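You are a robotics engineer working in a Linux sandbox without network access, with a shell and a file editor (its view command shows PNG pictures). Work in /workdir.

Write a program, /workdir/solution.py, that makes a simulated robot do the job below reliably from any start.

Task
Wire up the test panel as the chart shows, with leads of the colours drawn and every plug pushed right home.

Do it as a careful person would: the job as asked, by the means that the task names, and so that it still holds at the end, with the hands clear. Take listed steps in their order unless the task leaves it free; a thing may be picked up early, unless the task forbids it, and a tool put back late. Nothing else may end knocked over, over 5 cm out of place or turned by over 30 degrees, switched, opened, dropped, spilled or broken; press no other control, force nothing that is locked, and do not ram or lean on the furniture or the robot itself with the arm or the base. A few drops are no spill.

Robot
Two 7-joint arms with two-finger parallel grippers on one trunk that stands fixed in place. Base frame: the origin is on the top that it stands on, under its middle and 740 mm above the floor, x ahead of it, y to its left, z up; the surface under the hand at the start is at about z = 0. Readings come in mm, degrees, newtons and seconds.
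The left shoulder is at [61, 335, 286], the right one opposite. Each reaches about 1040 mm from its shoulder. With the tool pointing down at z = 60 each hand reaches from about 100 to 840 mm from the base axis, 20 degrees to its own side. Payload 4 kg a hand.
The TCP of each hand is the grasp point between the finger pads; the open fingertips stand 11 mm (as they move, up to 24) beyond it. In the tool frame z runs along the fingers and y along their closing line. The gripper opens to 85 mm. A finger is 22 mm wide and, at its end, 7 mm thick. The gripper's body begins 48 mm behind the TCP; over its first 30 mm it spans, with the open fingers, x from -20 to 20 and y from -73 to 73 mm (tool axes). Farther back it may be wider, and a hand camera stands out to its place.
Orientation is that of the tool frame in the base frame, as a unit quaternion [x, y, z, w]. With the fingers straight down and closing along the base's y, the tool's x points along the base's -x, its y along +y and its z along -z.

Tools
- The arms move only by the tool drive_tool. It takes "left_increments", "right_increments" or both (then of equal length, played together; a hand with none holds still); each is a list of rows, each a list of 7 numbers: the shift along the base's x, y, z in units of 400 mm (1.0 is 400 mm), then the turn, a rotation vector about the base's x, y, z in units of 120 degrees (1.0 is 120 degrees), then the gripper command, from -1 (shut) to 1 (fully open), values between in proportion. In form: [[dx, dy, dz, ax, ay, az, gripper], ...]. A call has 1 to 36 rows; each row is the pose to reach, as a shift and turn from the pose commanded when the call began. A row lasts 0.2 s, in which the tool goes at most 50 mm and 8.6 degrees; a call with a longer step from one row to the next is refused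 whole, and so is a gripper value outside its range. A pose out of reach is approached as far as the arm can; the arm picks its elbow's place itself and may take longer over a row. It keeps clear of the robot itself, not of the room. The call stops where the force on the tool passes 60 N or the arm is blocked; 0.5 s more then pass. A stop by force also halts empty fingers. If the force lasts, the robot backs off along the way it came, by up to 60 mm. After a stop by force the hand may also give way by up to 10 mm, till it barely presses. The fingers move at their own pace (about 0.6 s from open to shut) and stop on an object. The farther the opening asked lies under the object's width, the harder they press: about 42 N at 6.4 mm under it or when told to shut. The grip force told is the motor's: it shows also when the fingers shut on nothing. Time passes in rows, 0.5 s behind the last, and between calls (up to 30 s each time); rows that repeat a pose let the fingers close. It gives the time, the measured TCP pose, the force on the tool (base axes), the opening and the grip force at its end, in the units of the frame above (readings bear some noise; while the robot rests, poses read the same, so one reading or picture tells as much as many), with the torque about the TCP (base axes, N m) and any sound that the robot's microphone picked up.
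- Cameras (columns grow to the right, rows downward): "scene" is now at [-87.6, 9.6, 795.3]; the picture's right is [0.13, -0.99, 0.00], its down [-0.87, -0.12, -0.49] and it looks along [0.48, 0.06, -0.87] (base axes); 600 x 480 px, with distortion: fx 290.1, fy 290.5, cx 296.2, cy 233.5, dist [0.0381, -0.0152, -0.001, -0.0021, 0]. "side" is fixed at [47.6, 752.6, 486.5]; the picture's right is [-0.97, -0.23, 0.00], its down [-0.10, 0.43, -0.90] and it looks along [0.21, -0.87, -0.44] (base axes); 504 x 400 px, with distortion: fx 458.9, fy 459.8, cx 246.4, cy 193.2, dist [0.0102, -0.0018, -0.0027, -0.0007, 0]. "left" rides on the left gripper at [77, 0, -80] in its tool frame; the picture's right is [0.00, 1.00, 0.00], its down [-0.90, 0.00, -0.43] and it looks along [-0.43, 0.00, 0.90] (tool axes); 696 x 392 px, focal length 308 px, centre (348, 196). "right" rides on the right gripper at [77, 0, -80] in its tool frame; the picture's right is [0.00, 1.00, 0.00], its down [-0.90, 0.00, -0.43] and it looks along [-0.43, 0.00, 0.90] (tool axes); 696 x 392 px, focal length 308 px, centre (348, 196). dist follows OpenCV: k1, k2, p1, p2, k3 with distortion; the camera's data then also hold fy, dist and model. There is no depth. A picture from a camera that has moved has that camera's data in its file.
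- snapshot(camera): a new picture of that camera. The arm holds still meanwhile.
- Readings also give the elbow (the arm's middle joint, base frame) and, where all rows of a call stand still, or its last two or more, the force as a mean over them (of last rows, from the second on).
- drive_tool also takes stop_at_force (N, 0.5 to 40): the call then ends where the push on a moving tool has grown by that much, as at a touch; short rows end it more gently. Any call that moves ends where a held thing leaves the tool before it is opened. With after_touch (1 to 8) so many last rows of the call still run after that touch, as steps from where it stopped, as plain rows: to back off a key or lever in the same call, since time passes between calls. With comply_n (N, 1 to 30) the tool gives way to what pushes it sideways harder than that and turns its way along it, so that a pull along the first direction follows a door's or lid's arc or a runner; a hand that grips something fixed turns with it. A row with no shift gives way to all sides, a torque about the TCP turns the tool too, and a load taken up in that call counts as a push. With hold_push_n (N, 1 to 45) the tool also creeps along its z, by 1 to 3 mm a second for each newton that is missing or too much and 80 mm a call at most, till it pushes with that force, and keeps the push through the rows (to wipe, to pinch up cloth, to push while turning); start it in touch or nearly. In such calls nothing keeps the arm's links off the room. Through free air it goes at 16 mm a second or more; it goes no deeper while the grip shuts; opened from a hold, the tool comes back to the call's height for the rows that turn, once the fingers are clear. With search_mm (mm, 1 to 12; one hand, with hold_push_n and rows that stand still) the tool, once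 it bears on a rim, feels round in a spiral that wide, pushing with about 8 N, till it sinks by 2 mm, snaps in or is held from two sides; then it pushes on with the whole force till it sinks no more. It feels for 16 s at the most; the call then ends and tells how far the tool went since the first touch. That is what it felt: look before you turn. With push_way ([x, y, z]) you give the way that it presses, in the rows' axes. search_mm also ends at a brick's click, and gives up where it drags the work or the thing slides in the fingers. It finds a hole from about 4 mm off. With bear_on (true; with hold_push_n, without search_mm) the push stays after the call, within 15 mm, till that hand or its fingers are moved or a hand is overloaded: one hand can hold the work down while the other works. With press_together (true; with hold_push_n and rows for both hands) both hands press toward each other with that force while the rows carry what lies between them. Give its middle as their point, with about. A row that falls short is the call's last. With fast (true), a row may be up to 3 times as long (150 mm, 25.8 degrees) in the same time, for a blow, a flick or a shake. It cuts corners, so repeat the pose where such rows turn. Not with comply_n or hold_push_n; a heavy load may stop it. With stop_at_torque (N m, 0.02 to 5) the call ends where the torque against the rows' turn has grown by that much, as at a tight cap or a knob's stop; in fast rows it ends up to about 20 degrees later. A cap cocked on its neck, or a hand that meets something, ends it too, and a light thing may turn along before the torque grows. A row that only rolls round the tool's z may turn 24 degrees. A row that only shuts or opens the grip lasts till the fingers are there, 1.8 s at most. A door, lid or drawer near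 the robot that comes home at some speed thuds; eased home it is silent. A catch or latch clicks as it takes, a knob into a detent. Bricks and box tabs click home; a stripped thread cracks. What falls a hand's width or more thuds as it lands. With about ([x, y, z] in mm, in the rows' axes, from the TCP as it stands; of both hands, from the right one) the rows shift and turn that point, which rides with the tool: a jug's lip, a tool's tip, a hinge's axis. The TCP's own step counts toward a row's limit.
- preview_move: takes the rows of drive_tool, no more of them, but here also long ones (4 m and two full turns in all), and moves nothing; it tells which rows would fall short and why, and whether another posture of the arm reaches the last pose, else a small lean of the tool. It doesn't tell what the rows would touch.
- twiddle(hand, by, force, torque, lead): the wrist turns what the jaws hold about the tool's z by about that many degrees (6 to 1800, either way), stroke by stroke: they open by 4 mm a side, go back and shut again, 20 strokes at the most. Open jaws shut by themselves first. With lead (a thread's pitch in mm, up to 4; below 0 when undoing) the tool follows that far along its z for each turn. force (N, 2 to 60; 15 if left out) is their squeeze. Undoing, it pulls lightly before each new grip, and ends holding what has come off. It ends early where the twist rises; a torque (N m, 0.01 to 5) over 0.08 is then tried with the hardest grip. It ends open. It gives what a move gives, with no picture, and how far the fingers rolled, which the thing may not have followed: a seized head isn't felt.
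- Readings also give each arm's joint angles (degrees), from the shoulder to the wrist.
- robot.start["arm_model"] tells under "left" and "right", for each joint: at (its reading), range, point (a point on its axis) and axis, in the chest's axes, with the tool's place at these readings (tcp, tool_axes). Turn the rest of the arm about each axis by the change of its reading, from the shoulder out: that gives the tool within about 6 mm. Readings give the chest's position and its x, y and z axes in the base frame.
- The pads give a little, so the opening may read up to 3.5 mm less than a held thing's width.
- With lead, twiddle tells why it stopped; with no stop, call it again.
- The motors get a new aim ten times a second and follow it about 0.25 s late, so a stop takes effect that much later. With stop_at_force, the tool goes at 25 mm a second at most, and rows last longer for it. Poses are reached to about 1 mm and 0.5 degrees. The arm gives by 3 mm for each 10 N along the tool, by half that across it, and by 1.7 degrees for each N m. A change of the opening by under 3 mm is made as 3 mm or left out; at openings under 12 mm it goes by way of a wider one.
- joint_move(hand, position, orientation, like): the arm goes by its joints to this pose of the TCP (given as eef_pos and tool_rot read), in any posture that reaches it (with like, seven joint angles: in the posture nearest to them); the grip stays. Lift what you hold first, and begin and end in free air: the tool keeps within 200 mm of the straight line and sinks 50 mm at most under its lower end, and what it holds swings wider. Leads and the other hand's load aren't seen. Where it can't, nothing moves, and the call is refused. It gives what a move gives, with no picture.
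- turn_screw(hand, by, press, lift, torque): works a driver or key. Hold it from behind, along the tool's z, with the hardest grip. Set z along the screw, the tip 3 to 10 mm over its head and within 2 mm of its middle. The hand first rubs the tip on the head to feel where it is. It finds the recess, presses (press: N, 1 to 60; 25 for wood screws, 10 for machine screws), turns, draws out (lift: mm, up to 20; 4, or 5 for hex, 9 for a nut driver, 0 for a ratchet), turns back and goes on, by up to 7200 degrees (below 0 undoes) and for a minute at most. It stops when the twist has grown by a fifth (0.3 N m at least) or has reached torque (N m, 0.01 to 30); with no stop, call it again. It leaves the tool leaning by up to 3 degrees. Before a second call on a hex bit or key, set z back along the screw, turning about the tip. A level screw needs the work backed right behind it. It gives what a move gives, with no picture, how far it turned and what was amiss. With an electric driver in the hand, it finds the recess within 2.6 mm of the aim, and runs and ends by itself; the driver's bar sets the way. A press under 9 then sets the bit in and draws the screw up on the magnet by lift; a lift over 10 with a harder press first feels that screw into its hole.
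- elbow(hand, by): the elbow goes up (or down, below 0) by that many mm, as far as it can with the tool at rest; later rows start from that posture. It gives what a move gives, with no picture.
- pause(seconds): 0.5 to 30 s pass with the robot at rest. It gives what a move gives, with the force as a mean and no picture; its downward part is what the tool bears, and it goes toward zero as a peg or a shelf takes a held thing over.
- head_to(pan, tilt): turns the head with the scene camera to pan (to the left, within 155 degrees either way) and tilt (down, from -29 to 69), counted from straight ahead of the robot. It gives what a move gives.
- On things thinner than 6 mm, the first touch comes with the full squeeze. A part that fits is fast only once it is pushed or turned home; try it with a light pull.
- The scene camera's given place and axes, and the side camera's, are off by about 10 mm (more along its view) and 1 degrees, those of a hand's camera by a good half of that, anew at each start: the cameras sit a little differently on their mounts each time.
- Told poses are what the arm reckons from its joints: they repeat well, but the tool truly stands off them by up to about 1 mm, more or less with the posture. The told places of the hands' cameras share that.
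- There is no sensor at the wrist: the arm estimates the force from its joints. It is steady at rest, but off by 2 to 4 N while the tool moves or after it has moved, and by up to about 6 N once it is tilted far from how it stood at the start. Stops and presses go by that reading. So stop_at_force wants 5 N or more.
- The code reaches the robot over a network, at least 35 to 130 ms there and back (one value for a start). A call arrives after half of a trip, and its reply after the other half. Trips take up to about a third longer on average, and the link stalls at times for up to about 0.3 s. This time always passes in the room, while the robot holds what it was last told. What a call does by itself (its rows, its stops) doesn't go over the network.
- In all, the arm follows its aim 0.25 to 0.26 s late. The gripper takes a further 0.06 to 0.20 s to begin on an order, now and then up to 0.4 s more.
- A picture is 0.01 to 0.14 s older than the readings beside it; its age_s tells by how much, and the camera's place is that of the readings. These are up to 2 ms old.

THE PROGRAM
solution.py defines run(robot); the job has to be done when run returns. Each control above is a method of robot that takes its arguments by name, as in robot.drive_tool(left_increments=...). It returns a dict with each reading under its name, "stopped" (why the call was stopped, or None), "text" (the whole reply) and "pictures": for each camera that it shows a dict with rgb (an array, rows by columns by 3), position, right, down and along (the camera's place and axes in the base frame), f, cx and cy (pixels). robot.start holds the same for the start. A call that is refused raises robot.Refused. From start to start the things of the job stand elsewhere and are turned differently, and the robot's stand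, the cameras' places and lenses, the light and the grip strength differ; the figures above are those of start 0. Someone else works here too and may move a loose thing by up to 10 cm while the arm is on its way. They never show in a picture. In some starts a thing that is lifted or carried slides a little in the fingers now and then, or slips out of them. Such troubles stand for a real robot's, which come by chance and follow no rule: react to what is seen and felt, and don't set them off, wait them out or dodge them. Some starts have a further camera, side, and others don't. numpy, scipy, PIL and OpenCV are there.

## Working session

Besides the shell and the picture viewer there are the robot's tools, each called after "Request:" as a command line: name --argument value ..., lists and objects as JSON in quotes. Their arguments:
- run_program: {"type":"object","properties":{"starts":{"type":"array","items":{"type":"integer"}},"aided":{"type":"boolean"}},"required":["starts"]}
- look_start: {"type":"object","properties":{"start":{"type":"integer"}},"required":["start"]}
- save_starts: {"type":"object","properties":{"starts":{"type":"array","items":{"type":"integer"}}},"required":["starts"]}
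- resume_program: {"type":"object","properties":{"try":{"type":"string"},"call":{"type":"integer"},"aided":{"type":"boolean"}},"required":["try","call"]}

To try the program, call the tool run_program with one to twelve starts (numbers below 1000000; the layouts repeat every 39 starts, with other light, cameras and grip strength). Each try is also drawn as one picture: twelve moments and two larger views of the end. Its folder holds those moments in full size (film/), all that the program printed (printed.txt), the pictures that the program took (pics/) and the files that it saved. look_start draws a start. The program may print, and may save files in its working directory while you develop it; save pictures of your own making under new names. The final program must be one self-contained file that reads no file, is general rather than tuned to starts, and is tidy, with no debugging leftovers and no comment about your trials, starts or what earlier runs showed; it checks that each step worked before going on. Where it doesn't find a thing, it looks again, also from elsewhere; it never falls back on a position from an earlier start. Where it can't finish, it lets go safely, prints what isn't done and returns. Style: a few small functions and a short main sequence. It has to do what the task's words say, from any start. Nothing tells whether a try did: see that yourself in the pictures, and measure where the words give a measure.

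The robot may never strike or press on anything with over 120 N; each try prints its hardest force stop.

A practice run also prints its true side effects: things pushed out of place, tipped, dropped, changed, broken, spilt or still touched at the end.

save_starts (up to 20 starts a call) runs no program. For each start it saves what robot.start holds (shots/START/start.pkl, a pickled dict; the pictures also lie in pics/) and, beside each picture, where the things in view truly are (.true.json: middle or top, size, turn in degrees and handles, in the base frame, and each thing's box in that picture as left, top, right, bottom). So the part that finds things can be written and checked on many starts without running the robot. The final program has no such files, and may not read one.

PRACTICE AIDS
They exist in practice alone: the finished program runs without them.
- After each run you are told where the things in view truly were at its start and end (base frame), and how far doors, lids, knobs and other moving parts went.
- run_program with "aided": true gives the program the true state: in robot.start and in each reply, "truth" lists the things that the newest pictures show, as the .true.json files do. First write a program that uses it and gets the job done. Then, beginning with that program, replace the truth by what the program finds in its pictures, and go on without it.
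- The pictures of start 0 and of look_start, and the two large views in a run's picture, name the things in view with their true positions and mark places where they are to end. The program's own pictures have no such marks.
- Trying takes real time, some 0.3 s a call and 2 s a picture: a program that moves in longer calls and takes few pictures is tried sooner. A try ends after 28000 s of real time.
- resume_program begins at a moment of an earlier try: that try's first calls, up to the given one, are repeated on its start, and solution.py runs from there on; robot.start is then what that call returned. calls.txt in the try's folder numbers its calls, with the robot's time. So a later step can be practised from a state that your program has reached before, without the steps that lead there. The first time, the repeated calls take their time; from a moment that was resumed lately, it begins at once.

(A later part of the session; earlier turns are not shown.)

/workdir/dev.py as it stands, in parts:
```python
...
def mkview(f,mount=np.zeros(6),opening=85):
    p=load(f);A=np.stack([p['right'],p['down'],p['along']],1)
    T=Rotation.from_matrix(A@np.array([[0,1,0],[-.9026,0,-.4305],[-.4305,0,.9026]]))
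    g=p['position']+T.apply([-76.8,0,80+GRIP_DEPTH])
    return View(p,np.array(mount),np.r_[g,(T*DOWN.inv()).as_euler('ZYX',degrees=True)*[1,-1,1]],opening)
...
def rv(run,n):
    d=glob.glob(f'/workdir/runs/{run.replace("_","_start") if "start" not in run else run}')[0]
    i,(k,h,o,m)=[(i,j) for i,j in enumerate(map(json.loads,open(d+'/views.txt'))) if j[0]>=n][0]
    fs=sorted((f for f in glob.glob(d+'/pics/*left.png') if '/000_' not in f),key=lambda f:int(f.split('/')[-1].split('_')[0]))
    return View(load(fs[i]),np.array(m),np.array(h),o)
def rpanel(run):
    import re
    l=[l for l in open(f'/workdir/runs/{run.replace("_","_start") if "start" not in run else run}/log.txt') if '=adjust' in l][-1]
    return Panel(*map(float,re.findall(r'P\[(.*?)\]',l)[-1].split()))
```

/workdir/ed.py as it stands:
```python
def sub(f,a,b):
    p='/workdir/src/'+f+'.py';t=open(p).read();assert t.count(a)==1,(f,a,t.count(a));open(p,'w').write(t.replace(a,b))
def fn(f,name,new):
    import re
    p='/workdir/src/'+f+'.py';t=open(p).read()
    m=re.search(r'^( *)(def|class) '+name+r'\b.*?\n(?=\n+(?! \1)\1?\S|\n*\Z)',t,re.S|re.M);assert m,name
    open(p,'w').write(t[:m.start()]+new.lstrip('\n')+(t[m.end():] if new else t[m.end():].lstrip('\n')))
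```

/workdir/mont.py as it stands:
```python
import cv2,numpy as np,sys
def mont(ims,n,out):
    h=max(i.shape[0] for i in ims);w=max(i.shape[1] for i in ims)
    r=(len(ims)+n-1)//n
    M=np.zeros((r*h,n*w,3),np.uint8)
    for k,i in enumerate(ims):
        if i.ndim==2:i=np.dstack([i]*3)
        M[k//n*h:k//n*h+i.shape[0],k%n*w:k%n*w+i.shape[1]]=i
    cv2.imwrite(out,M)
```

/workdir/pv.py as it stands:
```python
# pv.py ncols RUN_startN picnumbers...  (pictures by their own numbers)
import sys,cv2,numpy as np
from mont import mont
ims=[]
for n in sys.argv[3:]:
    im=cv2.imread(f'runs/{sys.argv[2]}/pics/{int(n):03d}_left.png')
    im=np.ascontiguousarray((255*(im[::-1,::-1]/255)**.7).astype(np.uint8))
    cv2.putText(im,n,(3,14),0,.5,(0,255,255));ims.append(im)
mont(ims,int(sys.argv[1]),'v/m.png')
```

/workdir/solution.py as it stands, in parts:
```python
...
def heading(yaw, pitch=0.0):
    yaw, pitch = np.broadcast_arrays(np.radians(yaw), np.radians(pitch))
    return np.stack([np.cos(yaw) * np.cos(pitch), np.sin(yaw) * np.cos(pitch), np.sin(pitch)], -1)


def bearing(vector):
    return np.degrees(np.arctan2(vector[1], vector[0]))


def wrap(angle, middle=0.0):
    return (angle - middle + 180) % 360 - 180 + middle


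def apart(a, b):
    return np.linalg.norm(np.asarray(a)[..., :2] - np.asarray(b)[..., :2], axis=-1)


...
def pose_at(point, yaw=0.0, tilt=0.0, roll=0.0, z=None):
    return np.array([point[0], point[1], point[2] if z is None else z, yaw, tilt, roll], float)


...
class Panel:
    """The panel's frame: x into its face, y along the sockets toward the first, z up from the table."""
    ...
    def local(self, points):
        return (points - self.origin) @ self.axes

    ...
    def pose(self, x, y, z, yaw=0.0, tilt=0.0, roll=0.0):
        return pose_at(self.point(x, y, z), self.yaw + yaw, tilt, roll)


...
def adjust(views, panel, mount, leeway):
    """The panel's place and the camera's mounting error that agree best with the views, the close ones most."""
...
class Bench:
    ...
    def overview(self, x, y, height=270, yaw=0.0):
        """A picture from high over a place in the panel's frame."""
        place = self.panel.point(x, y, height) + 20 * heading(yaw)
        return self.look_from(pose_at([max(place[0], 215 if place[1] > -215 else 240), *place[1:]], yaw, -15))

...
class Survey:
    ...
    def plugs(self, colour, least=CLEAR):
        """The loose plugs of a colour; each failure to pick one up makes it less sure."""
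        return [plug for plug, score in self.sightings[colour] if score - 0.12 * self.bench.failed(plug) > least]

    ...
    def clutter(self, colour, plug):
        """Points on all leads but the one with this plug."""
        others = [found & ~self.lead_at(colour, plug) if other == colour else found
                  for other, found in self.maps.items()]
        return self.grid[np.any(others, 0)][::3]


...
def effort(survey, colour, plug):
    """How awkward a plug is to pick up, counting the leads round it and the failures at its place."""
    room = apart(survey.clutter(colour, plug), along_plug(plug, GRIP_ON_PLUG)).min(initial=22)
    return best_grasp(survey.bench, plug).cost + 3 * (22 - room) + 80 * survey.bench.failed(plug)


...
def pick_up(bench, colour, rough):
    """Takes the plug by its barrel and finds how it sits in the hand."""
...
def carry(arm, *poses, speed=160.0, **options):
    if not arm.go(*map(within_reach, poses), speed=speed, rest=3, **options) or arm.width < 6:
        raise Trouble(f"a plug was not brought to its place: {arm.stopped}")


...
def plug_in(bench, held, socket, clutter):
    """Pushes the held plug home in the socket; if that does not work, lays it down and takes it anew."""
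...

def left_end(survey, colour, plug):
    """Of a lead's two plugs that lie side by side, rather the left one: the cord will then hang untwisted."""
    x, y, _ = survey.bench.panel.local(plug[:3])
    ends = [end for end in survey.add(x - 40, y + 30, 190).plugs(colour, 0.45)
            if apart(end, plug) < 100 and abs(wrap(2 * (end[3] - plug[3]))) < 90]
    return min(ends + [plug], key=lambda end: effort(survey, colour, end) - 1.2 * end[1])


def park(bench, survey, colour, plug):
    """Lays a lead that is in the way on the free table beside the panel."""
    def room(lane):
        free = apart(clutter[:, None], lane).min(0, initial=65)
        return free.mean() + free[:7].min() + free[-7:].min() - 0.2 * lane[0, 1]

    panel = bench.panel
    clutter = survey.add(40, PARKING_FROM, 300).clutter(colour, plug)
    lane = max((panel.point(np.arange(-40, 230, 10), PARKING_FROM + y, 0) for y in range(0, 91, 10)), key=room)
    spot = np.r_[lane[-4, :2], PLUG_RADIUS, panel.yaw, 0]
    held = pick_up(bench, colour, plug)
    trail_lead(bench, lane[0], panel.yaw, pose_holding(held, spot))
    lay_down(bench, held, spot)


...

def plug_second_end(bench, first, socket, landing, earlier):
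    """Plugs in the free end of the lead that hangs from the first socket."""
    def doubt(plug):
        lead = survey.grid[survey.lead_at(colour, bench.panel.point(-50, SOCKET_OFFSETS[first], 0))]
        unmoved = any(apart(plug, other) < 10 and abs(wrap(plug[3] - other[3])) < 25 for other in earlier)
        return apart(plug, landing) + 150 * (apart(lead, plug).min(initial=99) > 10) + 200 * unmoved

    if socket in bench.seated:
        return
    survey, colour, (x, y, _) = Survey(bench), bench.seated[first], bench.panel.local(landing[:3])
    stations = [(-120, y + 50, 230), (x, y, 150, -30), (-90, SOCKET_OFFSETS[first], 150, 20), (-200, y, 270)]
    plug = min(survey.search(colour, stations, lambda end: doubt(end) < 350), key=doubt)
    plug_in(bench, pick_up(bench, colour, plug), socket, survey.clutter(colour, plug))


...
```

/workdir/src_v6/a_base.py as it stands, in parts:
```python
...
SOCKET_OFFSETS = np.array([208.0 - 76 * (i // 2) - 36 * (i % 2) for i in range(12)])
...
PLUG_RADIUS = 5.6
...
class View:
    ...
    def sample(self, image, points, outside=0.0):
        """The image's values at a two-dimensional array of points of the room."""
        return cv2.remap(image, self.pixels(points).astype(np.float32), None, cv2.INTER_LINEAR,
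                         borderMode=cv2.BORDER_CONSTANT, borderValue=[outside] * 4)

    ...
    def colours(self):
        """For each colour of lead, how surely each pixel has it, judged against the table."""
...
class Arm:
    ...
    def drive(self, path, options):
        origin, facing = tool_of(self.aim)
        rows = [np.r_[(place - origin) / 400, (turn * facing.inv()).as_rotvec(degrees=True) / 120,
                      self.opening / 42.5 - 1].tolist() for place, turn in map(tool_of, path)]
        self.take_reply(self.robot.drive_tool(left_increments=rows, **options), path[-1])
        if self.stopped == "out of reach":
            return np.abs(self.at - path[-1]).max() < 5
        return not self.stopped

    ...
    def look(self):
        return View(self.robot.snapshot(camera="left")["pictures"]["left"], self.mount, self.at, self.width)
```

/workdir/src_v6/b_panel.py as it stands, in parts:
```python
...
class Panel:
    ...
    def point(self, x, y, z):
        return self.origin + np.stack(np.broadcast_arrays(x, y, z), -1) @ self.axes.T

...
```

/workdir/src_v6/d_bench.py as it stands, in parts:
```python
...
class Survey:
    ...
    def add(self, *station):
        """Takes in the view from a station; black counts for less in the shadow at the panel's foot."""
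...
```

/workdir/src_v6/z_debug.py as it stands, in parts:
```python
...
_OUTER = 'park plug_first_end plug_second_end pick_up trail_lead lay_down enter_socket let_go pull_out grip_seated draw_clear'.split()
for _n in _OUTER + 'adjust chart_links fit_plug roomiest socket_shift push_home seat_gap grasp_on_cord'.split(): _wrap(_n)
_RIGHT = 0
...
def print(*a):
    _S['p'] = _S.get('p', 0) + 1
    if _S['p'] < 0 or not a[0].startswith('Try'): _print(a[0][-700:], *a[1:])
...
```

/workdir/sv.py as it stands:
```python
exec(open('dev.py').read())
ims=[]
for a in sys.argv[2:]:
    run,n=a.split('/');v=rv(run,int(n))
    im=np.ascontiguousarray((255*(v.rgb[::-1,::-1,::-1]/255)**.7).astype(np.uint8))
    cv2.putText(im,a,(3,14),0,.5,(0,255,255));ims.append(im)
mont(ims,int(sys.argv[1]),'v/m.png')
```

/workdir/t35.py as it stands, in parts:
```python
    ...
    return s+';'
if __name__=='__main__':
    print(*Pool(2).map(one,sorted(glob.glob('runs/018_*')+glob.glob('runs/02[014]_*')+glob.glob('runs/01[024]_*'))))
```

View /workdir/v/m.png

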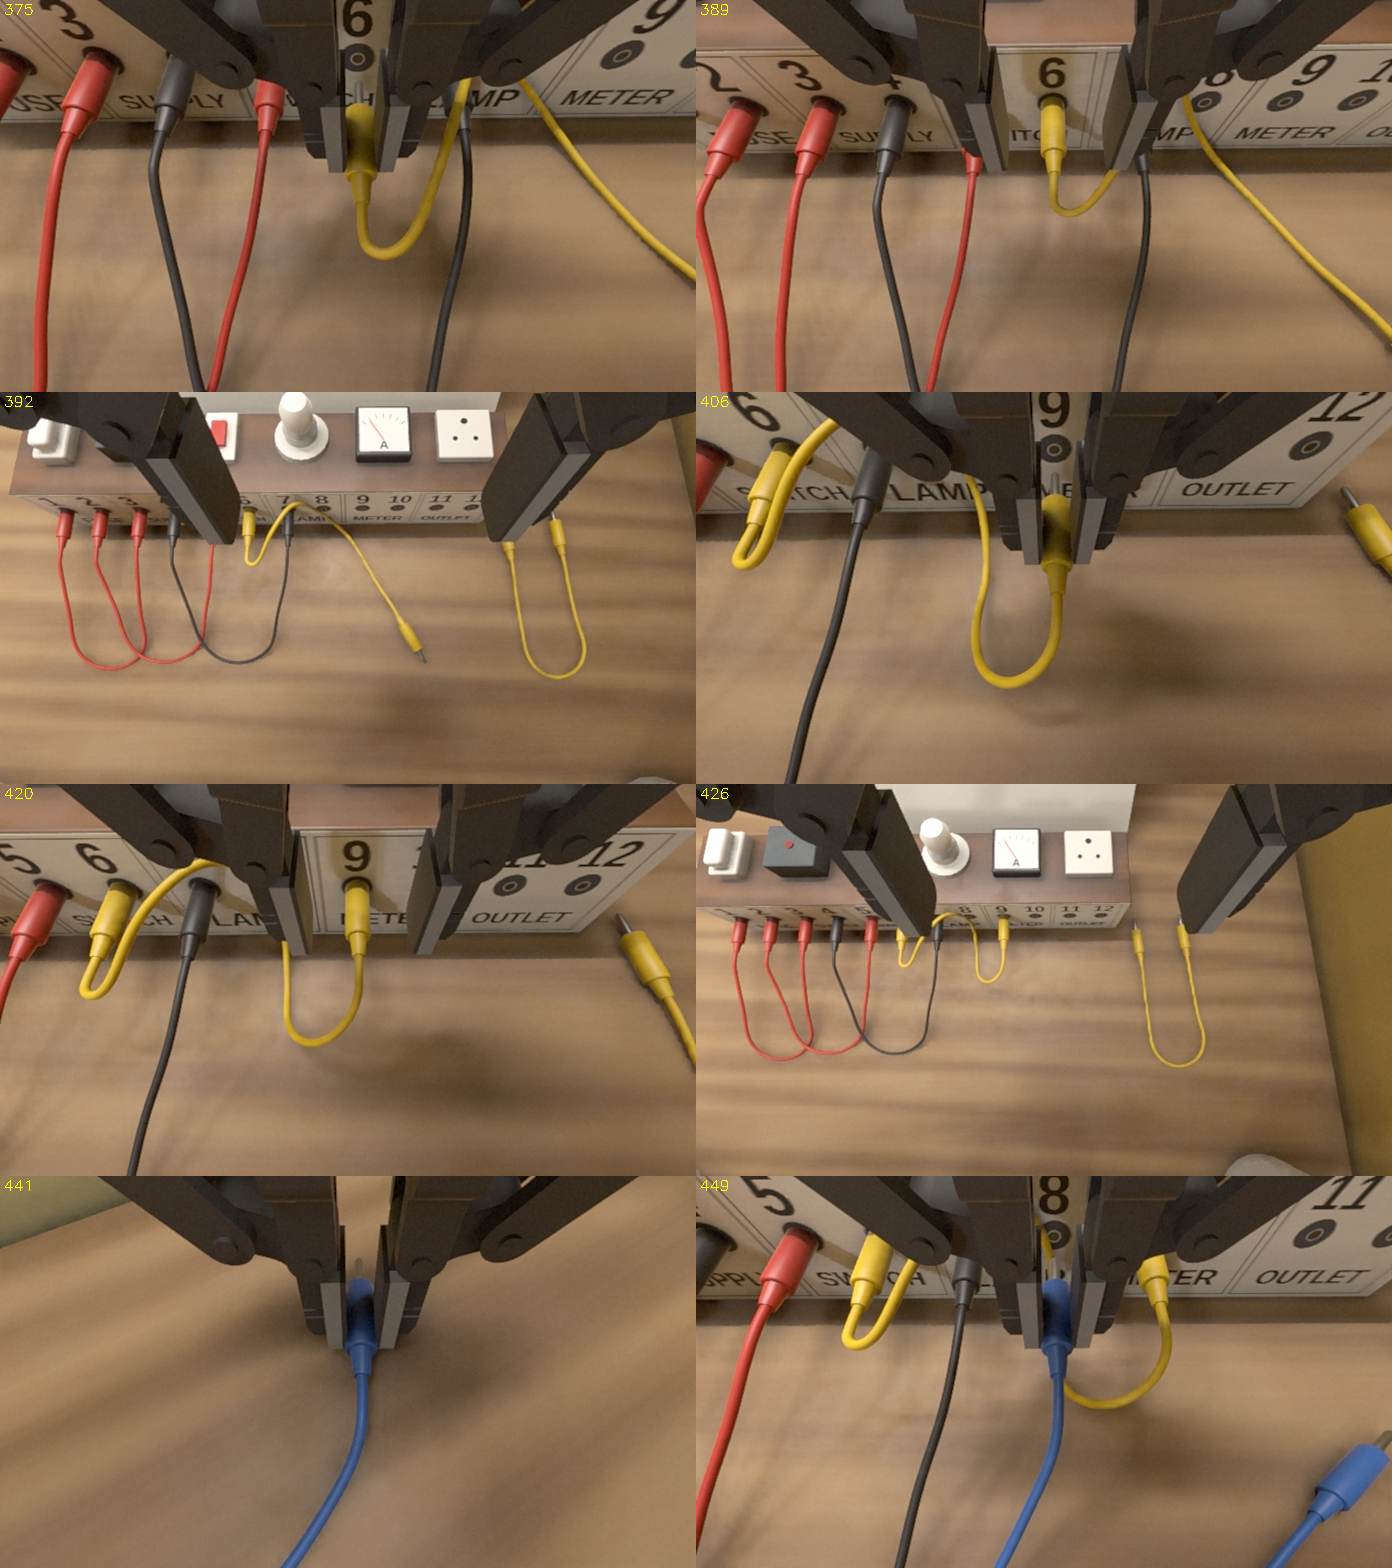

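```bash
cd /workdir && cat res.py; cat geo.py | head -30; ls runs/029_start272/pics | grep left.png | sed 's/_left.png//' | tr '\n' ' '; python pv.py 2 029_start311 346 349 361 364 370 470 488 711
```

```text
import sys,json,glob,re
run,body=sys.argv[1],sys.stdin.read()
d='/workdir/runs/'+run
mount=json.loads(open(d+'/views.txt').readlines()[-1])[3]
P=re.findall(r'P\[(.*?)\]',[l for l in open(d+'/log.txt') if '=adjust' in l][-1])[-1].split()
src=''.join(open(f).read() for f in sorted(glob.glob('/workdir/src/[a-y]_*.py')))
src+=f'''
def run(robot):
    robot.start=robot.pause(seconds=0.5)
    arm=Arm(robot);arm.opening=0 if arm.width<14 else arm.width;arm.mount=np.array({mount});panel=Panel({",".join(P)});bench=Bench(arm,panel)
'''+''.join('    '+l+'\n' for l in body.split('\n'))
open('/workdir/solution.py','w').write(src+re.sub(r'_DROP = .*','_DROP = 0',open('/workdir/src/z_debug.py').read()))
import numpy as np,cv2,pickle,json,glob
def proj(p,X):
    d=X-np.array(p['position'])
    z=d@np.array(p['along']);x=d@np.array(p['right'])/z;y=d@np.array(p['down'])/z
    if 'dist' in p:
        k1,k2,p1,p2,k3=p['dist'];r=x*x+y*y;g=1+k1*r+k2*r*r
        x,y=x*g+2*p1*x*y+p2*(r+2*x*x),y*g+p1*(r+2*y*y)+2*p2*x*y
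    return np.stack([np.where(z>0,p['f']*x+p['cx'],-9),p.get('fy',p['f'])*y+p['cy']],-1)
def top(p,x0=-100,x1=800,y0=-700,y1=600,s=2.,z=0):
    X,Y=np.meshgrid(np.arange(x1,x0,-s),np.arange(y1,y0,-s),indexing='ij')
    uv=proj(p,np.stack([X,Y,X*0+z],-1)).astype(np.float32)
    return cv2.remap(np.ascontiguousarray(p['rgb'][...,::-1]),uv,None,cv2.INTER_LINEAR)
def start(s):return pickle.load(open(f'shots/{s}/start.pkl','rb'))
def load(f):
    p=json.load(open(f[:-4]+'.json'));p['rgb']=cv2.imread(f)[...,::-1].copy()
    for k in('position','right','down','along'):p[k]=np.array(p[k])
    return p
def truth(s):
    P={}
    for f in glob.glob(f'shots/{s%39}/pics/*.true.json'):
        for t in json.load(open(f))['things']:P[tuple(t['centre'])]=t
    return list(P.values())
000 008 012 015 019 022 027 030 035 039 043 046 050 054 057 061 076 079 083 086 090 093 101 116 119 123 126 129 134 149 152 155 159 162 165 168 175 190 194 197 200 203 208 223 226 229 232 235 238 242 249 263 266 269 272 275 280 293 297 300 303 306 309 325 328 332 336 351 355 358 361 364 368 384 387 390 393 396 400 403 406 414 429 432 436 439 442 446 462 466 469 472 475 479 482 489 502 505 508 511 515 519 535 538 541 544 547 550 554 557 560 563 566 569 572 [ WARN:0@0.130] global loadsave.cpp:275 findDecoder imread_('runs/029_start311/pics/711_left.png'): can't open/read file: check file path/integrity
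Traceback (most recent call last):
  File "/workdir/pv.py", line 7, in <module>
    im=np.ascontiguousarray((255*(im[::-1,::-1]/255)**.7).astype(np.uint8))
                                  ~~^^^^^^^^^^^
TypeError: 'NoneType' object is not subscriptable
```

```bash
cd /workdir && cat > pv.py <<'E'
# pv.py ncols RUN_N/pic...  (pictures by their own numbers)
import sys,cv2,numpy as np
from mont import mont
ims=[]
for a in sys.argv[2:]:
    r,n=a.split('/')
    im=cv2.imread(f'runs/{r.replace("_","_start")}/pics/{int(n):03d}_left.png')
    im=np.ascontiguousarray((255*(im[::-1,::-1]/255)**.7).astype(np.uint8))
    cv2.putText(im,a,(3,14),0,.5,(0,255,255));ims.append(im)
mont(ims,int(sys.argv[1]),'v/m.png')
E
python pv.py 2 029_311/361 029_311/370 029_311/470 029_311/488 029_311/720 029_311/735 029_272/351 029_272/355
```

```text
(no output)
```

View /workdir/v/m.png

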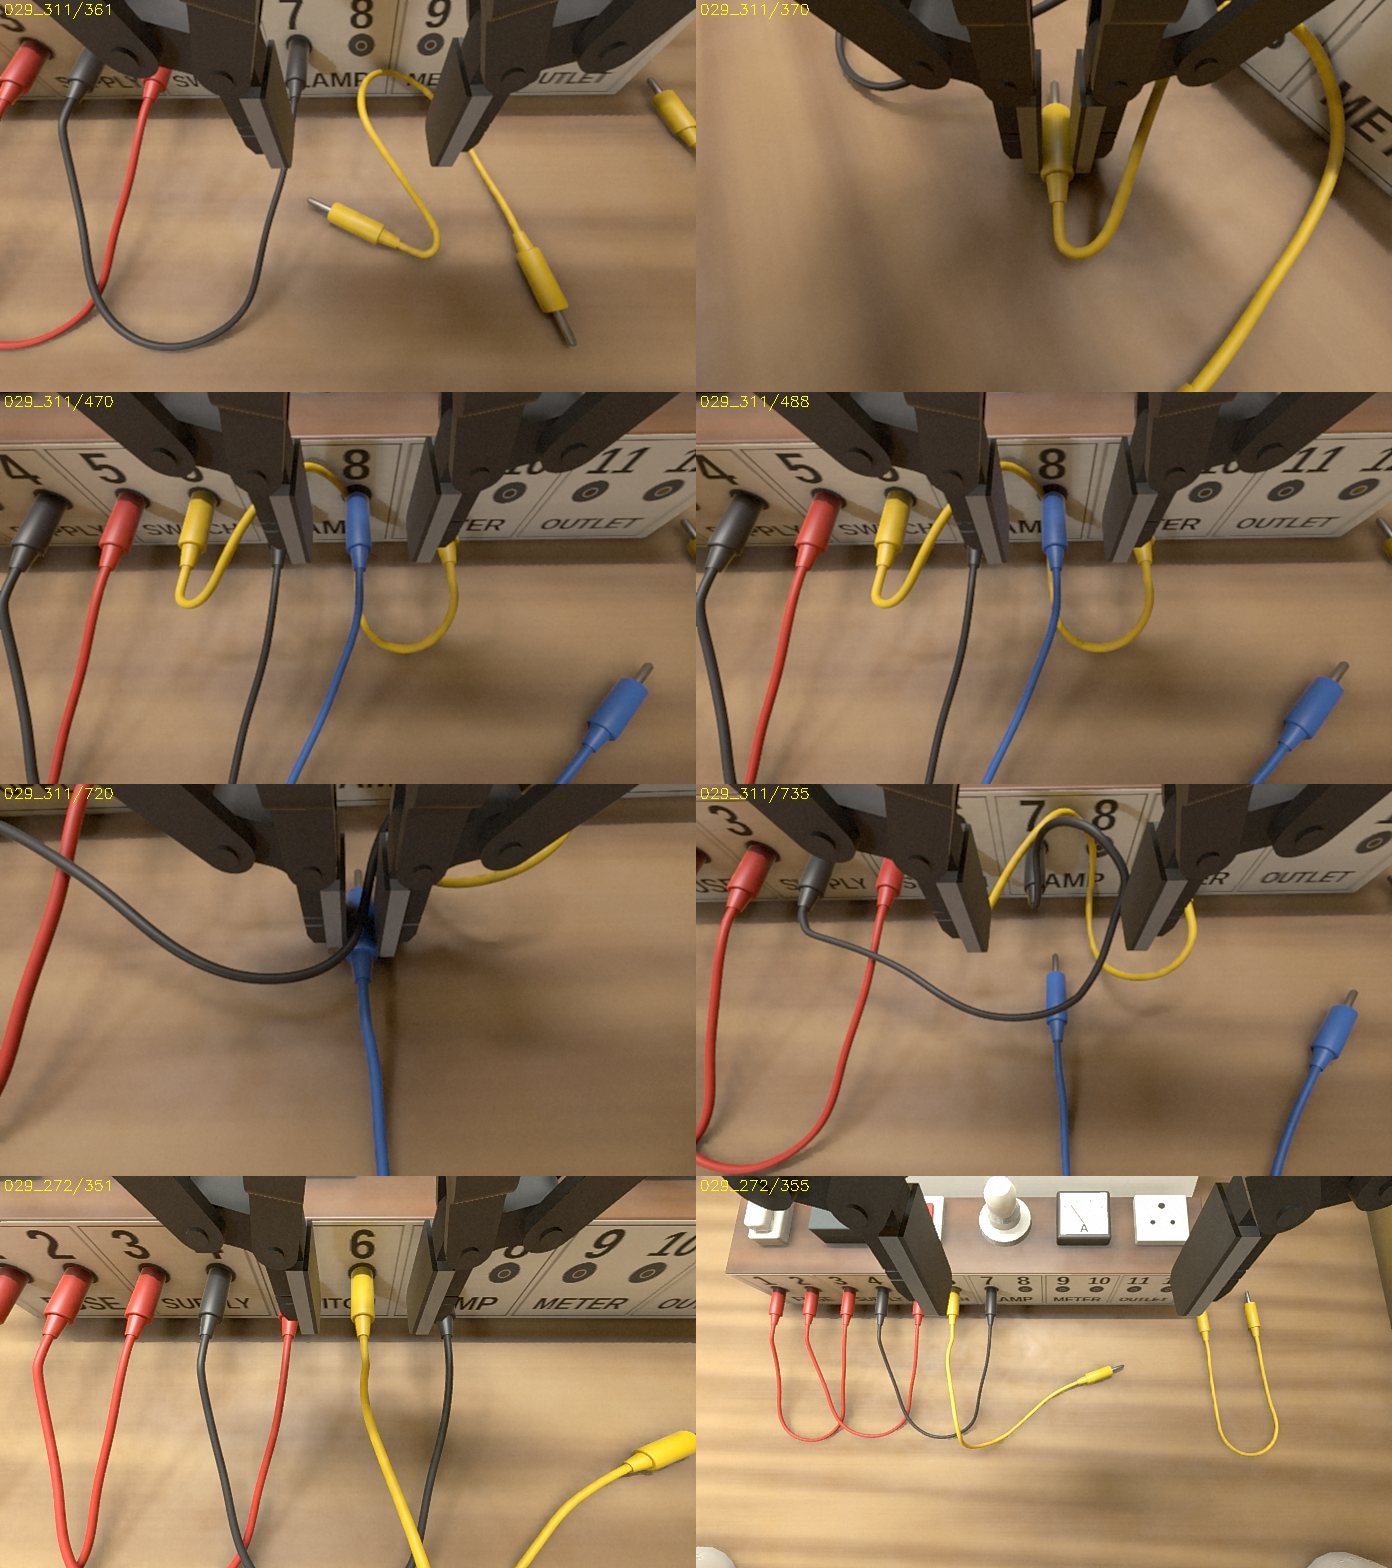

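```bash
cd /workdir && python pv.py 2 029_311/295 029_311/301 029_311/308 029_311/311 029_311/332 029_311/343 029_311/346 029_311/349; awk '$2>430 && $2<580' runs/029_start311/calls.txt | tr '\n' ';' | sed 's/drive_tool/d/g; s/snapshot/SNAP/g'
```

```text
251 430.6 s d;252 431.5 s d;253 432.5 s d;254 433.4 s d;255 434.6 s d;256 436.2 s d;257 437.3 s d;258 438.1 s d;259 439.3 s d;260 439.3 s SNAP;261 441.5 s d;262 442.4 s d;263 442.5 s SNAP;264 445.0 s d;265 446.0 s d;266 446.0 s SNAP;267 451.1 s d;268 452.1 s d;269 452.1 s SNAP;270 457.8 s d;271 458.7 s d;272 458.8 s SNAP;273 460.8 s d;274 461.9 s d;275 462.0 s SNAP;276 463.6 s d;277 465.1 s d;278 480.1 s d;279 486.6 s d;280 491.4 s d;281 497.3 s d;282 500.0 s d;283 501.2 s d;284 502.6 s d;285 503.6 s d;286 504.4 s d;287 505.4 s d;288 505.4 s SNAP;289 509.1 s d;290 510.0 s d;291 510.1 s SNAP;292 512.2 s d;293 513.3 s d;294 513.4 s SNAP;295 515.0 s d;296 516.5 s d;297 520.2 s d;298 523.1 s d;299 525.8 s d;300 527.0 s d;301 528.4 s d;302 529.7 s d;303 530.9 s d;304 531.9 s d;305 531.9 s SNAP;306 535.3 s d;307 536.2 s d;308 536.3 s SNAP;309 538.4 s d;310 539.5 s d;311 539.5 s SNAP;312 541.2 s d;313 542.5 s d;314 546.2 s d;315 548.8 s d;316 551.5 s d;317 552.7 s d;318 554.1 s d;319 555.2 s d;320 556.4 s d;321 557.4 s d;322 557.4 s SNAP;323 560.9 s d;324 561.9 s d;325 561.9 s SNAP;326 563.8 s d;327 565.0 s d;328 565.0 s SNAP;329 566.6 s d;330 568.0 s d;331 568.0 s SNAP;332 571.3 s d;333 575.7 s d;334 577.5 s d;335 577.5 s SNAP;336 578.6 s d;
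```

View /workdir/v/m.png

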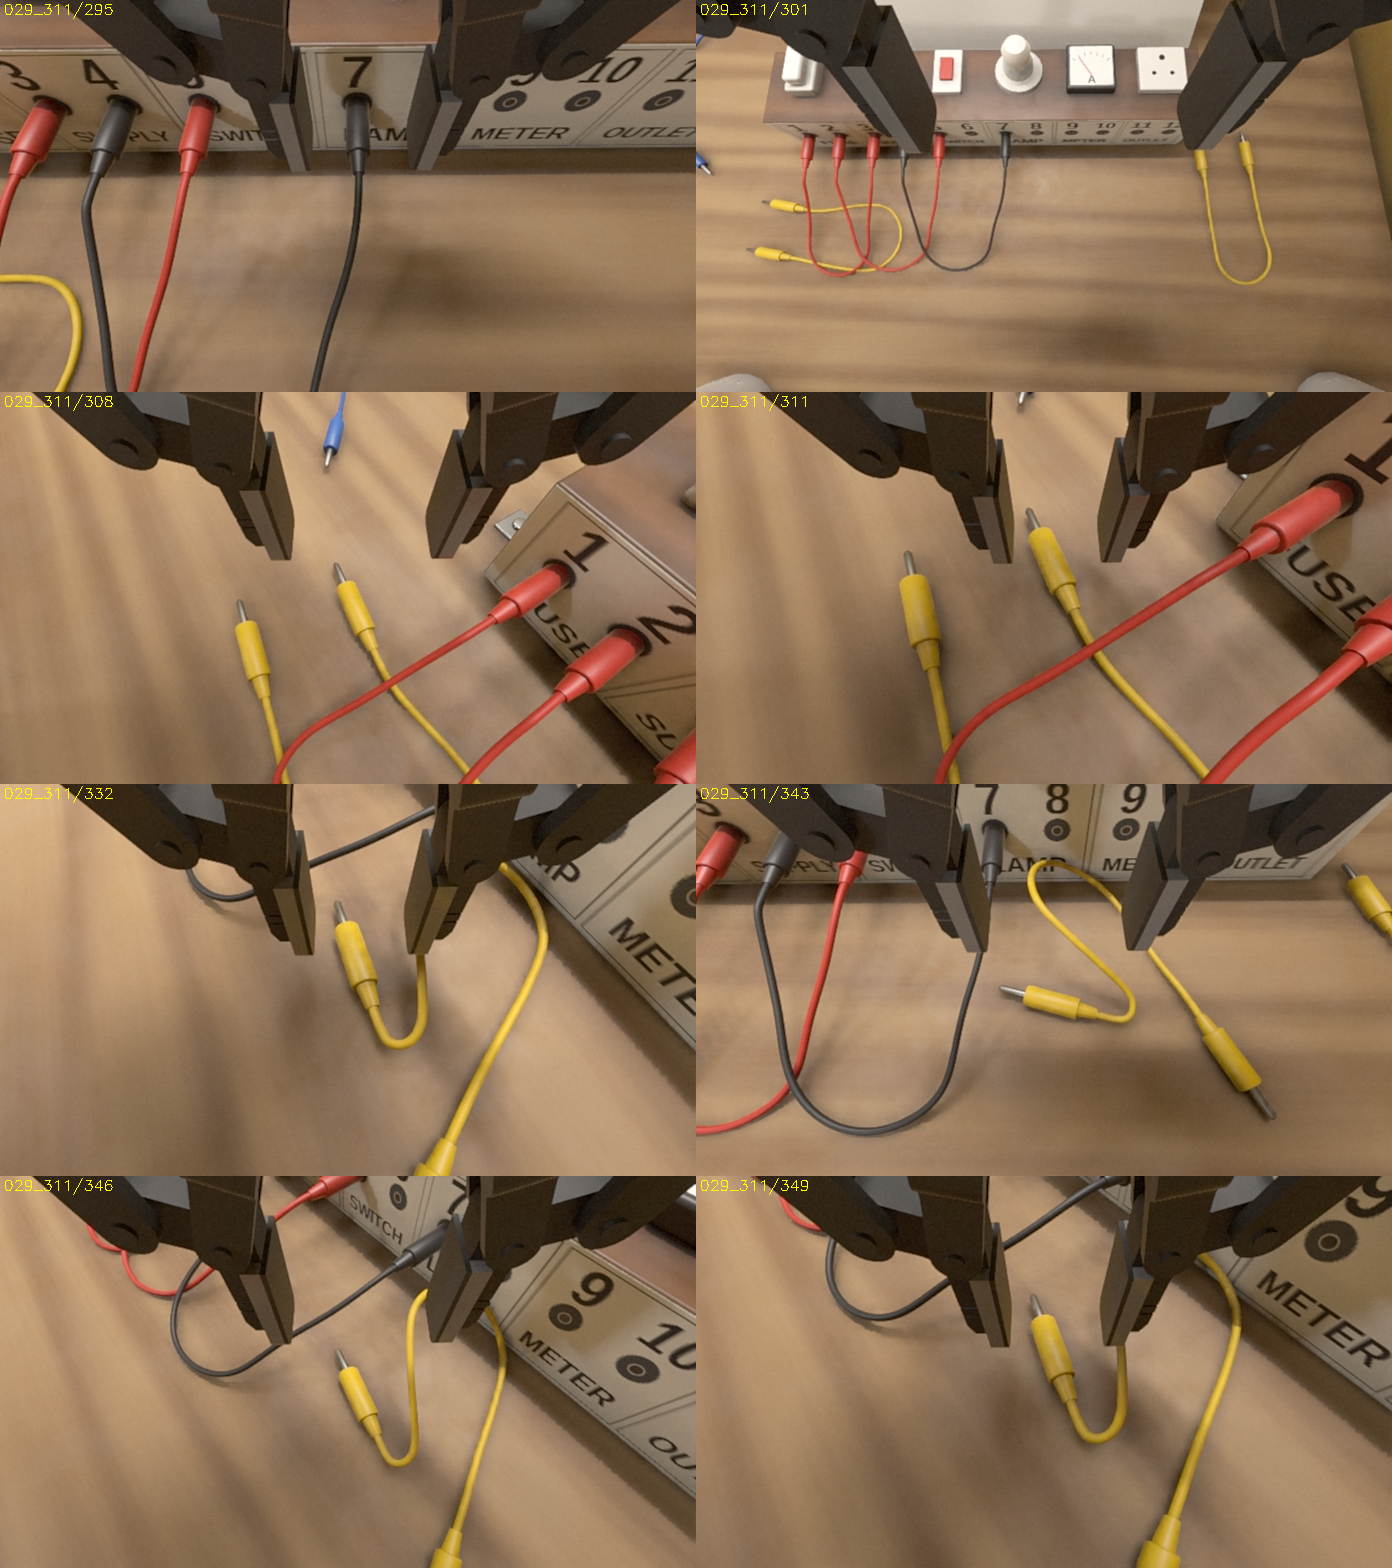

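```bash
cd /workdir && grep -n -A3 'plug_second_end' runs/028_start157/log.txt | head -20; ls runs | sed 's/_start.*//' | uniq -c | tr '\n' ' '; cat > t30.py <<'E'
exec(open('dev.py').read())
import re,pickle
from multiprocessing import Pool
COL={0:'red',1:'red',3:'black',5:'yellow',7:'blue',9:'yellow',2:'red',4:'red',6:'black',8:'yellow',10:'blue',11:'yellow'}
def one(d):
    run=d.split('/')[-1];out=[]
    try:P=rpanel(run)
    except Exception:return []
    seen=set()
    for l in open(d+'/log.txt'):
        m=re.match(r'(\d+) \d+s +>plug_second_end +(\d+) (\d+)',l)
        if not m:continue
        n,a,b=map(int,m.groups())
        if a in seen:continue
        seen.add(a)
        try:v=rv(run,n+1)
        except Exception:continue
        c=COL[a]
        g=P.point(np.arange(-130.,-89,4)[:,None],SOCKET_OFFSETS[a]+np.arange(-70.,71,1),PLUG_RADIUS)
        s=v.sample(v.colours[c],g).max(1).mean()
        out.append((s,run,n+1,a,c))
    return out
if __name__=='__main__':
    ds=[d for d in sorted(glob.glob('runs/0*')) if d[5:8] in sys.argv[1:]]
    r=sorted(sum(Pool(8).map(one,ds),[]))
    print(len(r))
    for x in r[:30]:print('%.2f'%x[0],x[1].replace('start','')+'/%d'%x[2],*x[3:])
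E
python t30.py 017 018 019 020 021 024 027 028
```

```text
61:123 248s >plug_second_end  0 2 [325.0 83.7 5.6] ([309.8 -60.9 5.6 0.0 0.0] [311.3 2.1 5.6 6.0 0.0] [399.8 362.1 5.6 12.0 0.0] [414.8 306.6 5.6 12.0 0.0] [414.1 306.9 5.6 12.0 0.0] [400.6 362.4 5.6 12.0 0.0])
62-126 251s  survey red(-115 -61 0 98) red(-114 0 0 95) red(-91 79 -42 92) yel(-15 448 -162 97) yel(-13 -262 -24 90) yel(97 507 -78 40) blu(-17 403 -168 98) bla(-59 -163 -24 88) bla(-36 -109 -24 56)
63-126 251s  >pick_up  red [333.4 80.1 5.6 -42.0 0.0]
64-129 256s   =fit_plug v129 red [325.4 87.6 5.6 -48.0 0.0] (8 8 0.70 15 2) -> ([326.8 86.5 5.6 -48.0 0.7] 0.57)
--
104:190 352s >plug_second_end  1 4 [325.2 17.7 5.6] ([310.0 -61.3 5.6 0.0 0.0] [311.5 1.7 5.6 6.0 0.0] [311.1 -61.3 5.6 0.0 0.0] [312.6 1.7 5.6 6.0 0.0])
105-193 356s  survey red(-89 11 -54 95) yel(-15 449 -162 99) yel(-38 -317 -30 99) yel(-11 -266 -30 97) blu(-18 402 -168 99) bla(-60 -164 -24 91) bla(-46 -105 150 58)
106-193 356s  >pick_up  red [335.4 12.2 5.6 -54.0 0.0]
107-196 362s   =fit_plug v196 red [329.8 21.9 5.6 -54.0 0.0] (8 8 0.70 15 2) -> ([330.0 21.0 5.6 -51.1 -1.2] 0.64)
--
158:272 482s >plug_second_end  3 6 [325.4 -58.3 5.6] #
159-275 486s  survey yel(-38 -318 -30 98) yel(-12 -265 -30 96) bla(-86 -68 -48 83)
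160-275 486s  >pick_up  black [338.5 -68.2 5.6 -48.0 0.0]
161-278 492s   =fit_plug v278 black [330.5 -57.8 5.6 -48.0 0.0] (8 8 0.70 15 2) -> ([333.1 -59.3 5.4 -45.4 -3.1] 0.63)
--
213:357 618s >plug_second_end  5 8 [325.6 -134.3 5.6] ([412.5 -265.1 5.6 -30.0 0.0] [388.5 -316.1 5.6 -24.0 0.0] [413.1 -263.6 5.6 -24.0 0.0] [387.6 -316.1 5.6 -24.0 0.0])
214-360 621s  survey red(-14 72 0 43) yel(-90 -128 -42 99)
215-360 621s  >pick_up  yellow [335.3 -127.5 5.6 -42.0 0.0]
216-363 626s   =fit_plug v363 yellow [326.4 -119.4 5.6 -42.0 0.0] (8 8 0.70 15 2) -> ([328.0 -119.8 5.5 -44.0 -2.0] 0.61)
--
      1 003       1 004       1 005       1 006       1 007      12 008       1 009       8 010       1 011      10 012       1 013       8 014       1 015       1 016       1 017      10 018       4 019      12 020       8 021       1 022       1 023      12 024       1 025       1 026      10 027      10 028      12 029 394
0.00 019_108/306 8 yellow
0.00 019_86/110 2 red
0.00 021_139/425 7 blue
0.00 024_122/322 5 yellow
0.00 024_155/691 5 yellow
0.01 018_86/237 3 black
0.09 021_125/303 3 black
0.10 019_86/242 6 black
0.61 019_103/299 8 yellow
0.77 021_130/354 3 black
0.82 019_102/173 4 red
0.88 021_35/556 9 yellow
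0.93 019_108/388 7 blue
0.98 028_176/264 3 black
0.98 020_126/252 3 black
0.98 024_164/272 3 black
0.99 028_174/256 3 black
0.99 024_155/609 3 black
1.00 019_86/176 4 red
1.00 027_233/329 5 yellow
1.00 020_145/255 3 black
1.00 024_178/260 3 black
1.00 019_103/174 4 red
1.00 020_128/120 0 red
1.00 018_100/243 3 black
1.00 020_128/188 1 red
1.00 018_102/369 7 blue
1.00 024_141/342 5 yellow
1.00 018_108/512 9 yellow
1.00 018_80/452 9 yellow
```

```bash
cd /workdir && python sv.py 2 019_108/306 019_86/110 021_139/425 024_122/322 024_155/691 018_86/237 021_125/303 019_86/242 019_103/299 021_130/354
```

```text
(no output)
```

View /workdir/v/m.png

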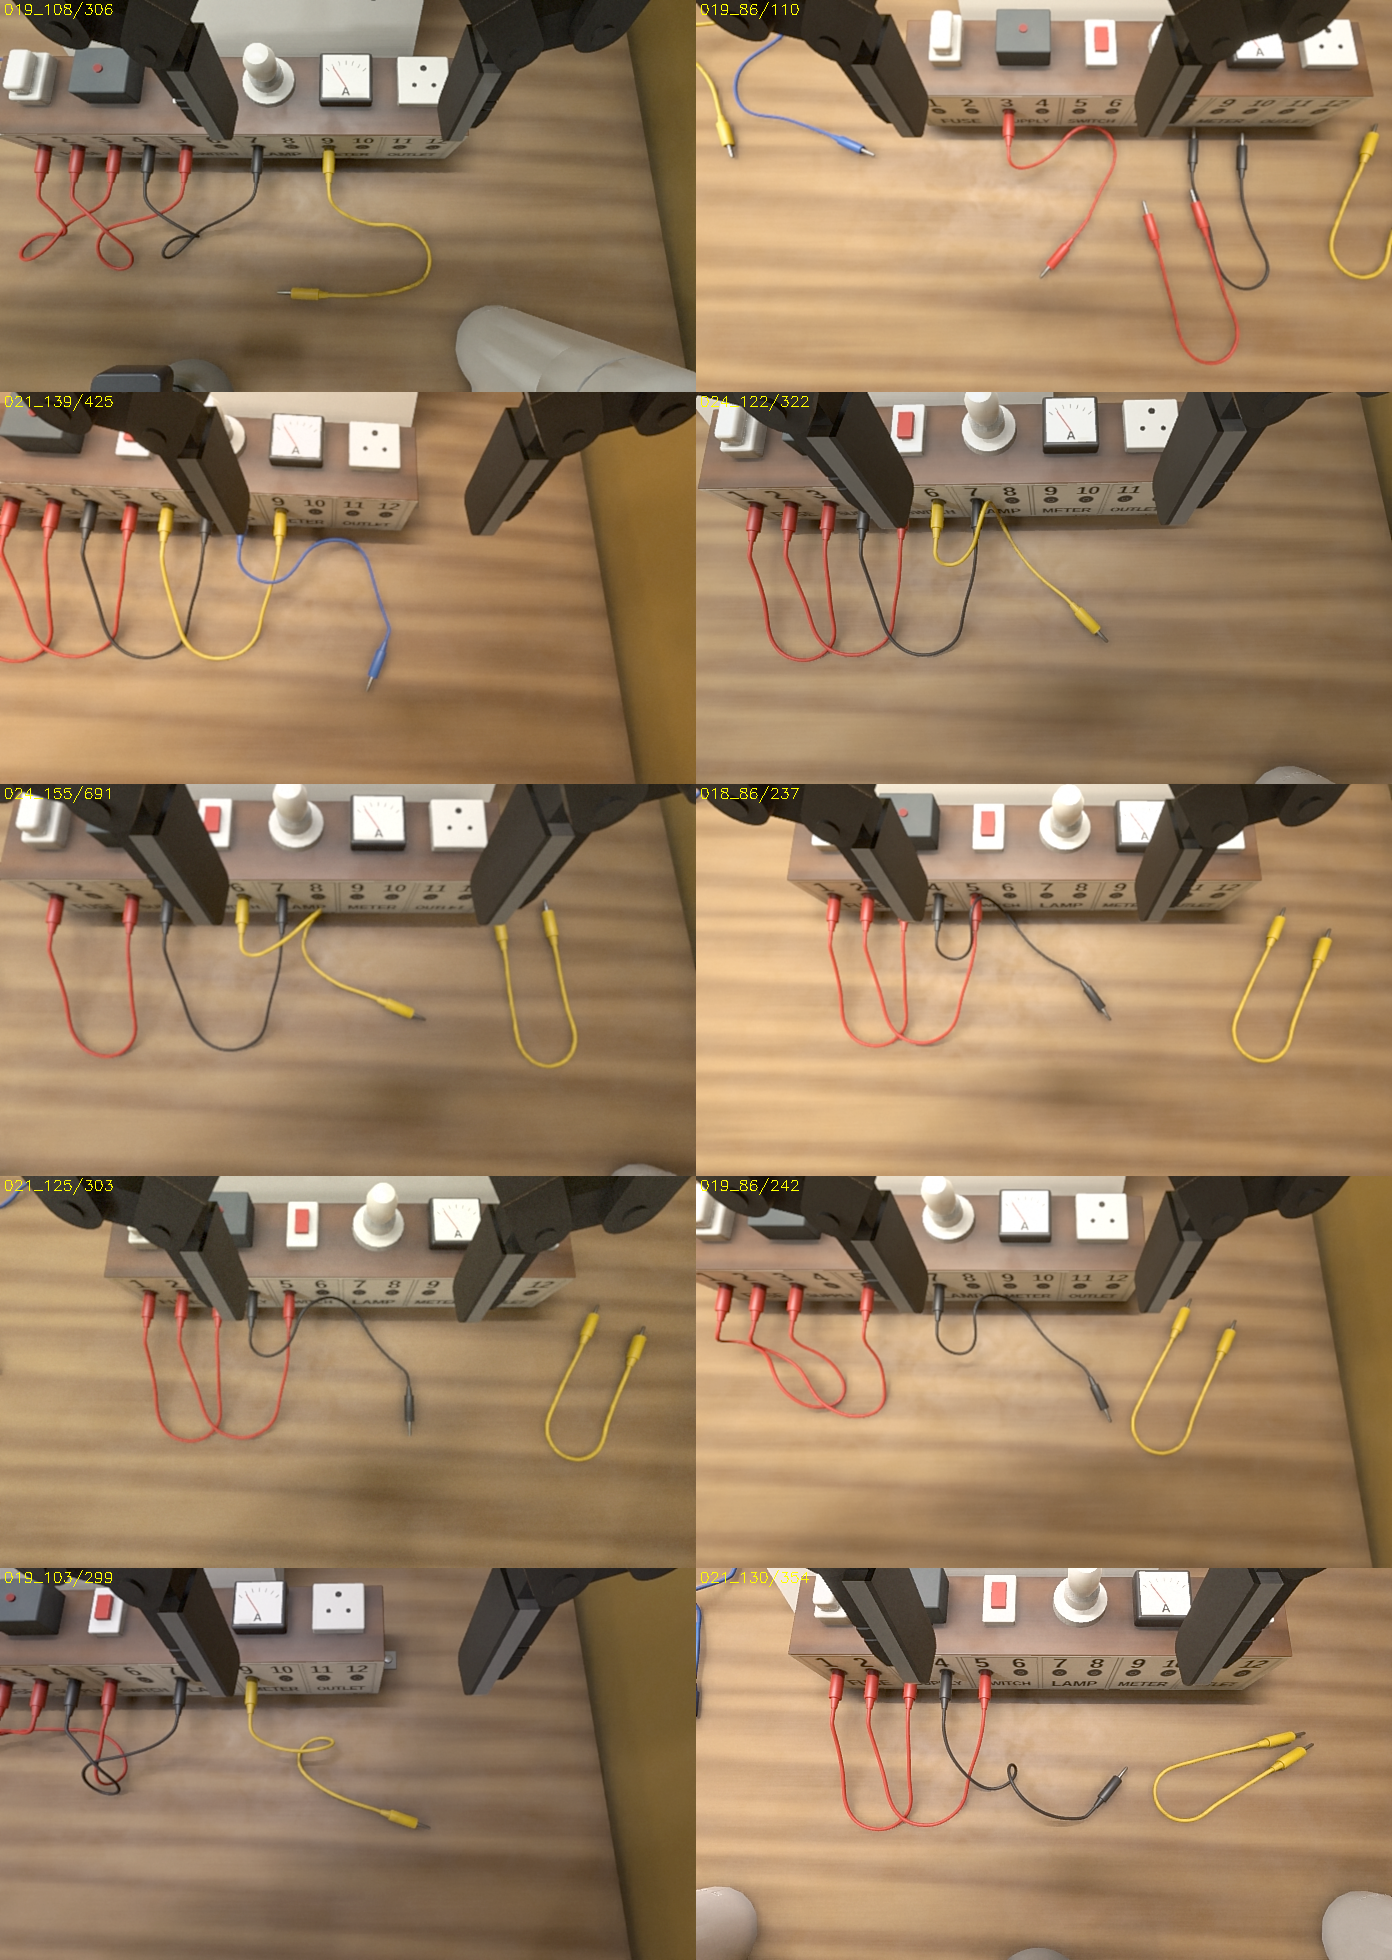

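```bash
cd /workdir && cp solution.py final_v6.py && python - <<'E'
from ed import *
fn('f_task','left_end','''def left_end(survey, colour, plug):
    """Of a lead's two plugs that lie side by side, rather the lead's own left one: the cord then hangs untwisted."""
    x, y, _ = survey.bench.panel.local(plug[:3])
    ends = [end for end in survey.add(x - 40, y + 30, 190).plugs(colour, 0.45)
            if apart(end, plug) < 100 and abs(wrap(2 * (end[3] - plug[3]))) < 90] + [plug]
    leftward = heading(bearing(sum(heading(end[3]) for end in ends) + heading(0) / 2) + 90)
    return min(ends, key=lambda end: effort(survey, colour, end) - 1.2 * end[:3] @ leftward)
''')
sub('f_task','''def plug_second_end(bench, first, socket, landing, earlier):''','''def loops_back(survey, socket):
    """Whether the cord from a socket turns back toward the panel instead of leading out over the table."""
    bench = survey.bench
    x, y, _ = bench.panel.local(survey.grid[survey.maps[bench.seated[socket]] > 0]).T
    return np.sum((abs(x + 110) < 20) & (abs(y - SOCKET_OFFSETS[socket]) < 60)) < 15


def draw_out(bench, socket):
    """Lifts the held plug till its cord is clear of the sockets, and lowers it so that the slack falls outward."""
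    arm, panel = bench.arm, bench.panel
    x = max(-150, 215 - panel.origin[0])
    carry(arm, pose_at(arm.aim, *arm.aim[3:], z=110), panel.pose(x, SOCKET_OFFSETS[socket], 235), stop_at_force=10)
    carry(arm, panel.pose(x, SOCKET_OFFSETS[socket], 60), speed=110)


def plug_second_end(bench, first, socket, landing, earlier):''')
sub('f_task','''    plug_in(bench, pick_up(bench, colour, plug), socket, survey.clutter(colour, plug))''','''    held = pick_up(bench, colour, plug)
    if loops_back(survey, first):
        draw_out(bench, socket)
    plug_in(bench, held, socket, survey.clutter(colour, plug))''')
sub('z_debug',"seat_gap grasp_on_cord'","seat_gap grasp_on_cord loops_back left_end'")
E
for r in 024_start122:322 024_start155:691 018_start86:237 021_start125:303 021_start139:425; do d=${r%:*}; n=$((${r#*:}-1)); grep "^$n .*>plug_second_end" runs/$d/log.txt | cut -c1-90; grep "^$n " runs/$d/calls.txt; done
python - <<'E'
exec(open('dev.py').read())
d='runs/029_start311'
vs=[mkview(f'{d}/pics/{n:03d}_left.png') for n in (8,12,15,19,22,27,30,35)]
P,m=Panel(375,50,0),np.zeros(6)
for lw in (14,12,3):P,m=adjust(vs,P,m,lw)
print(P.origin,P.yaw,m)
import os
os.makedirs('runs/x29_start311',exist_ok=True)
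open('runs/x29_start311/views.txt','w').write(json.dumps([0,[],0,m.tolist()]))
open('runs/x29_start311/log.txt','w').write('=adjust P[%.2f %.2f %.3f]'%(*P.origin[:2],P.yaw))
E
python res.py x29_start311 <<'E'
bench.seated={0:'red',1:'red',2:'red',4:'red',3:'black',6:'black',5:'yellow'}
plug_second_end(bench,5,8,panel.point(-100,SOCKET_OFFSETS[5]-155,5.6),[])
bench.overview(-120,-40,200)
E
```

```text
321 579s >plug_second_end  5 8 [274.7 -135.0 5.6] ([372.3 -329.7 5.6 -30.0 0.0] [371.8 -32
321 579.1 s snapshot
690 1142s >plug_second_end  5 8 [274.6 -85.4 5.6] ([361.6 -268.0 5.6 6.0 0.0] [306.1 326.0
690 1141.7 s snapshot
236 416s >plug_second_end  3 6 [325.0 -108.8 5.6] #
236 416.6 s snapshot
302 535s >plug_second_end  3 6 [325.4 -108.6 5.6] ([342.8 -124.4 5.6 -60.0 0.0] [386.3 42.
302 535.0 s snapshot
424 734s >plug_second_end  7 10 [280.1 -310.8 5.6] ([326.7 -297.1 5.6 -60.0 0.0] [395.7 -1
424 734.5 s snapshot
[375.28  49.69   0.  ] 0.05541562905249846 [ 4.2   8.36  8.97 -0.45  0.29  0.54]
```

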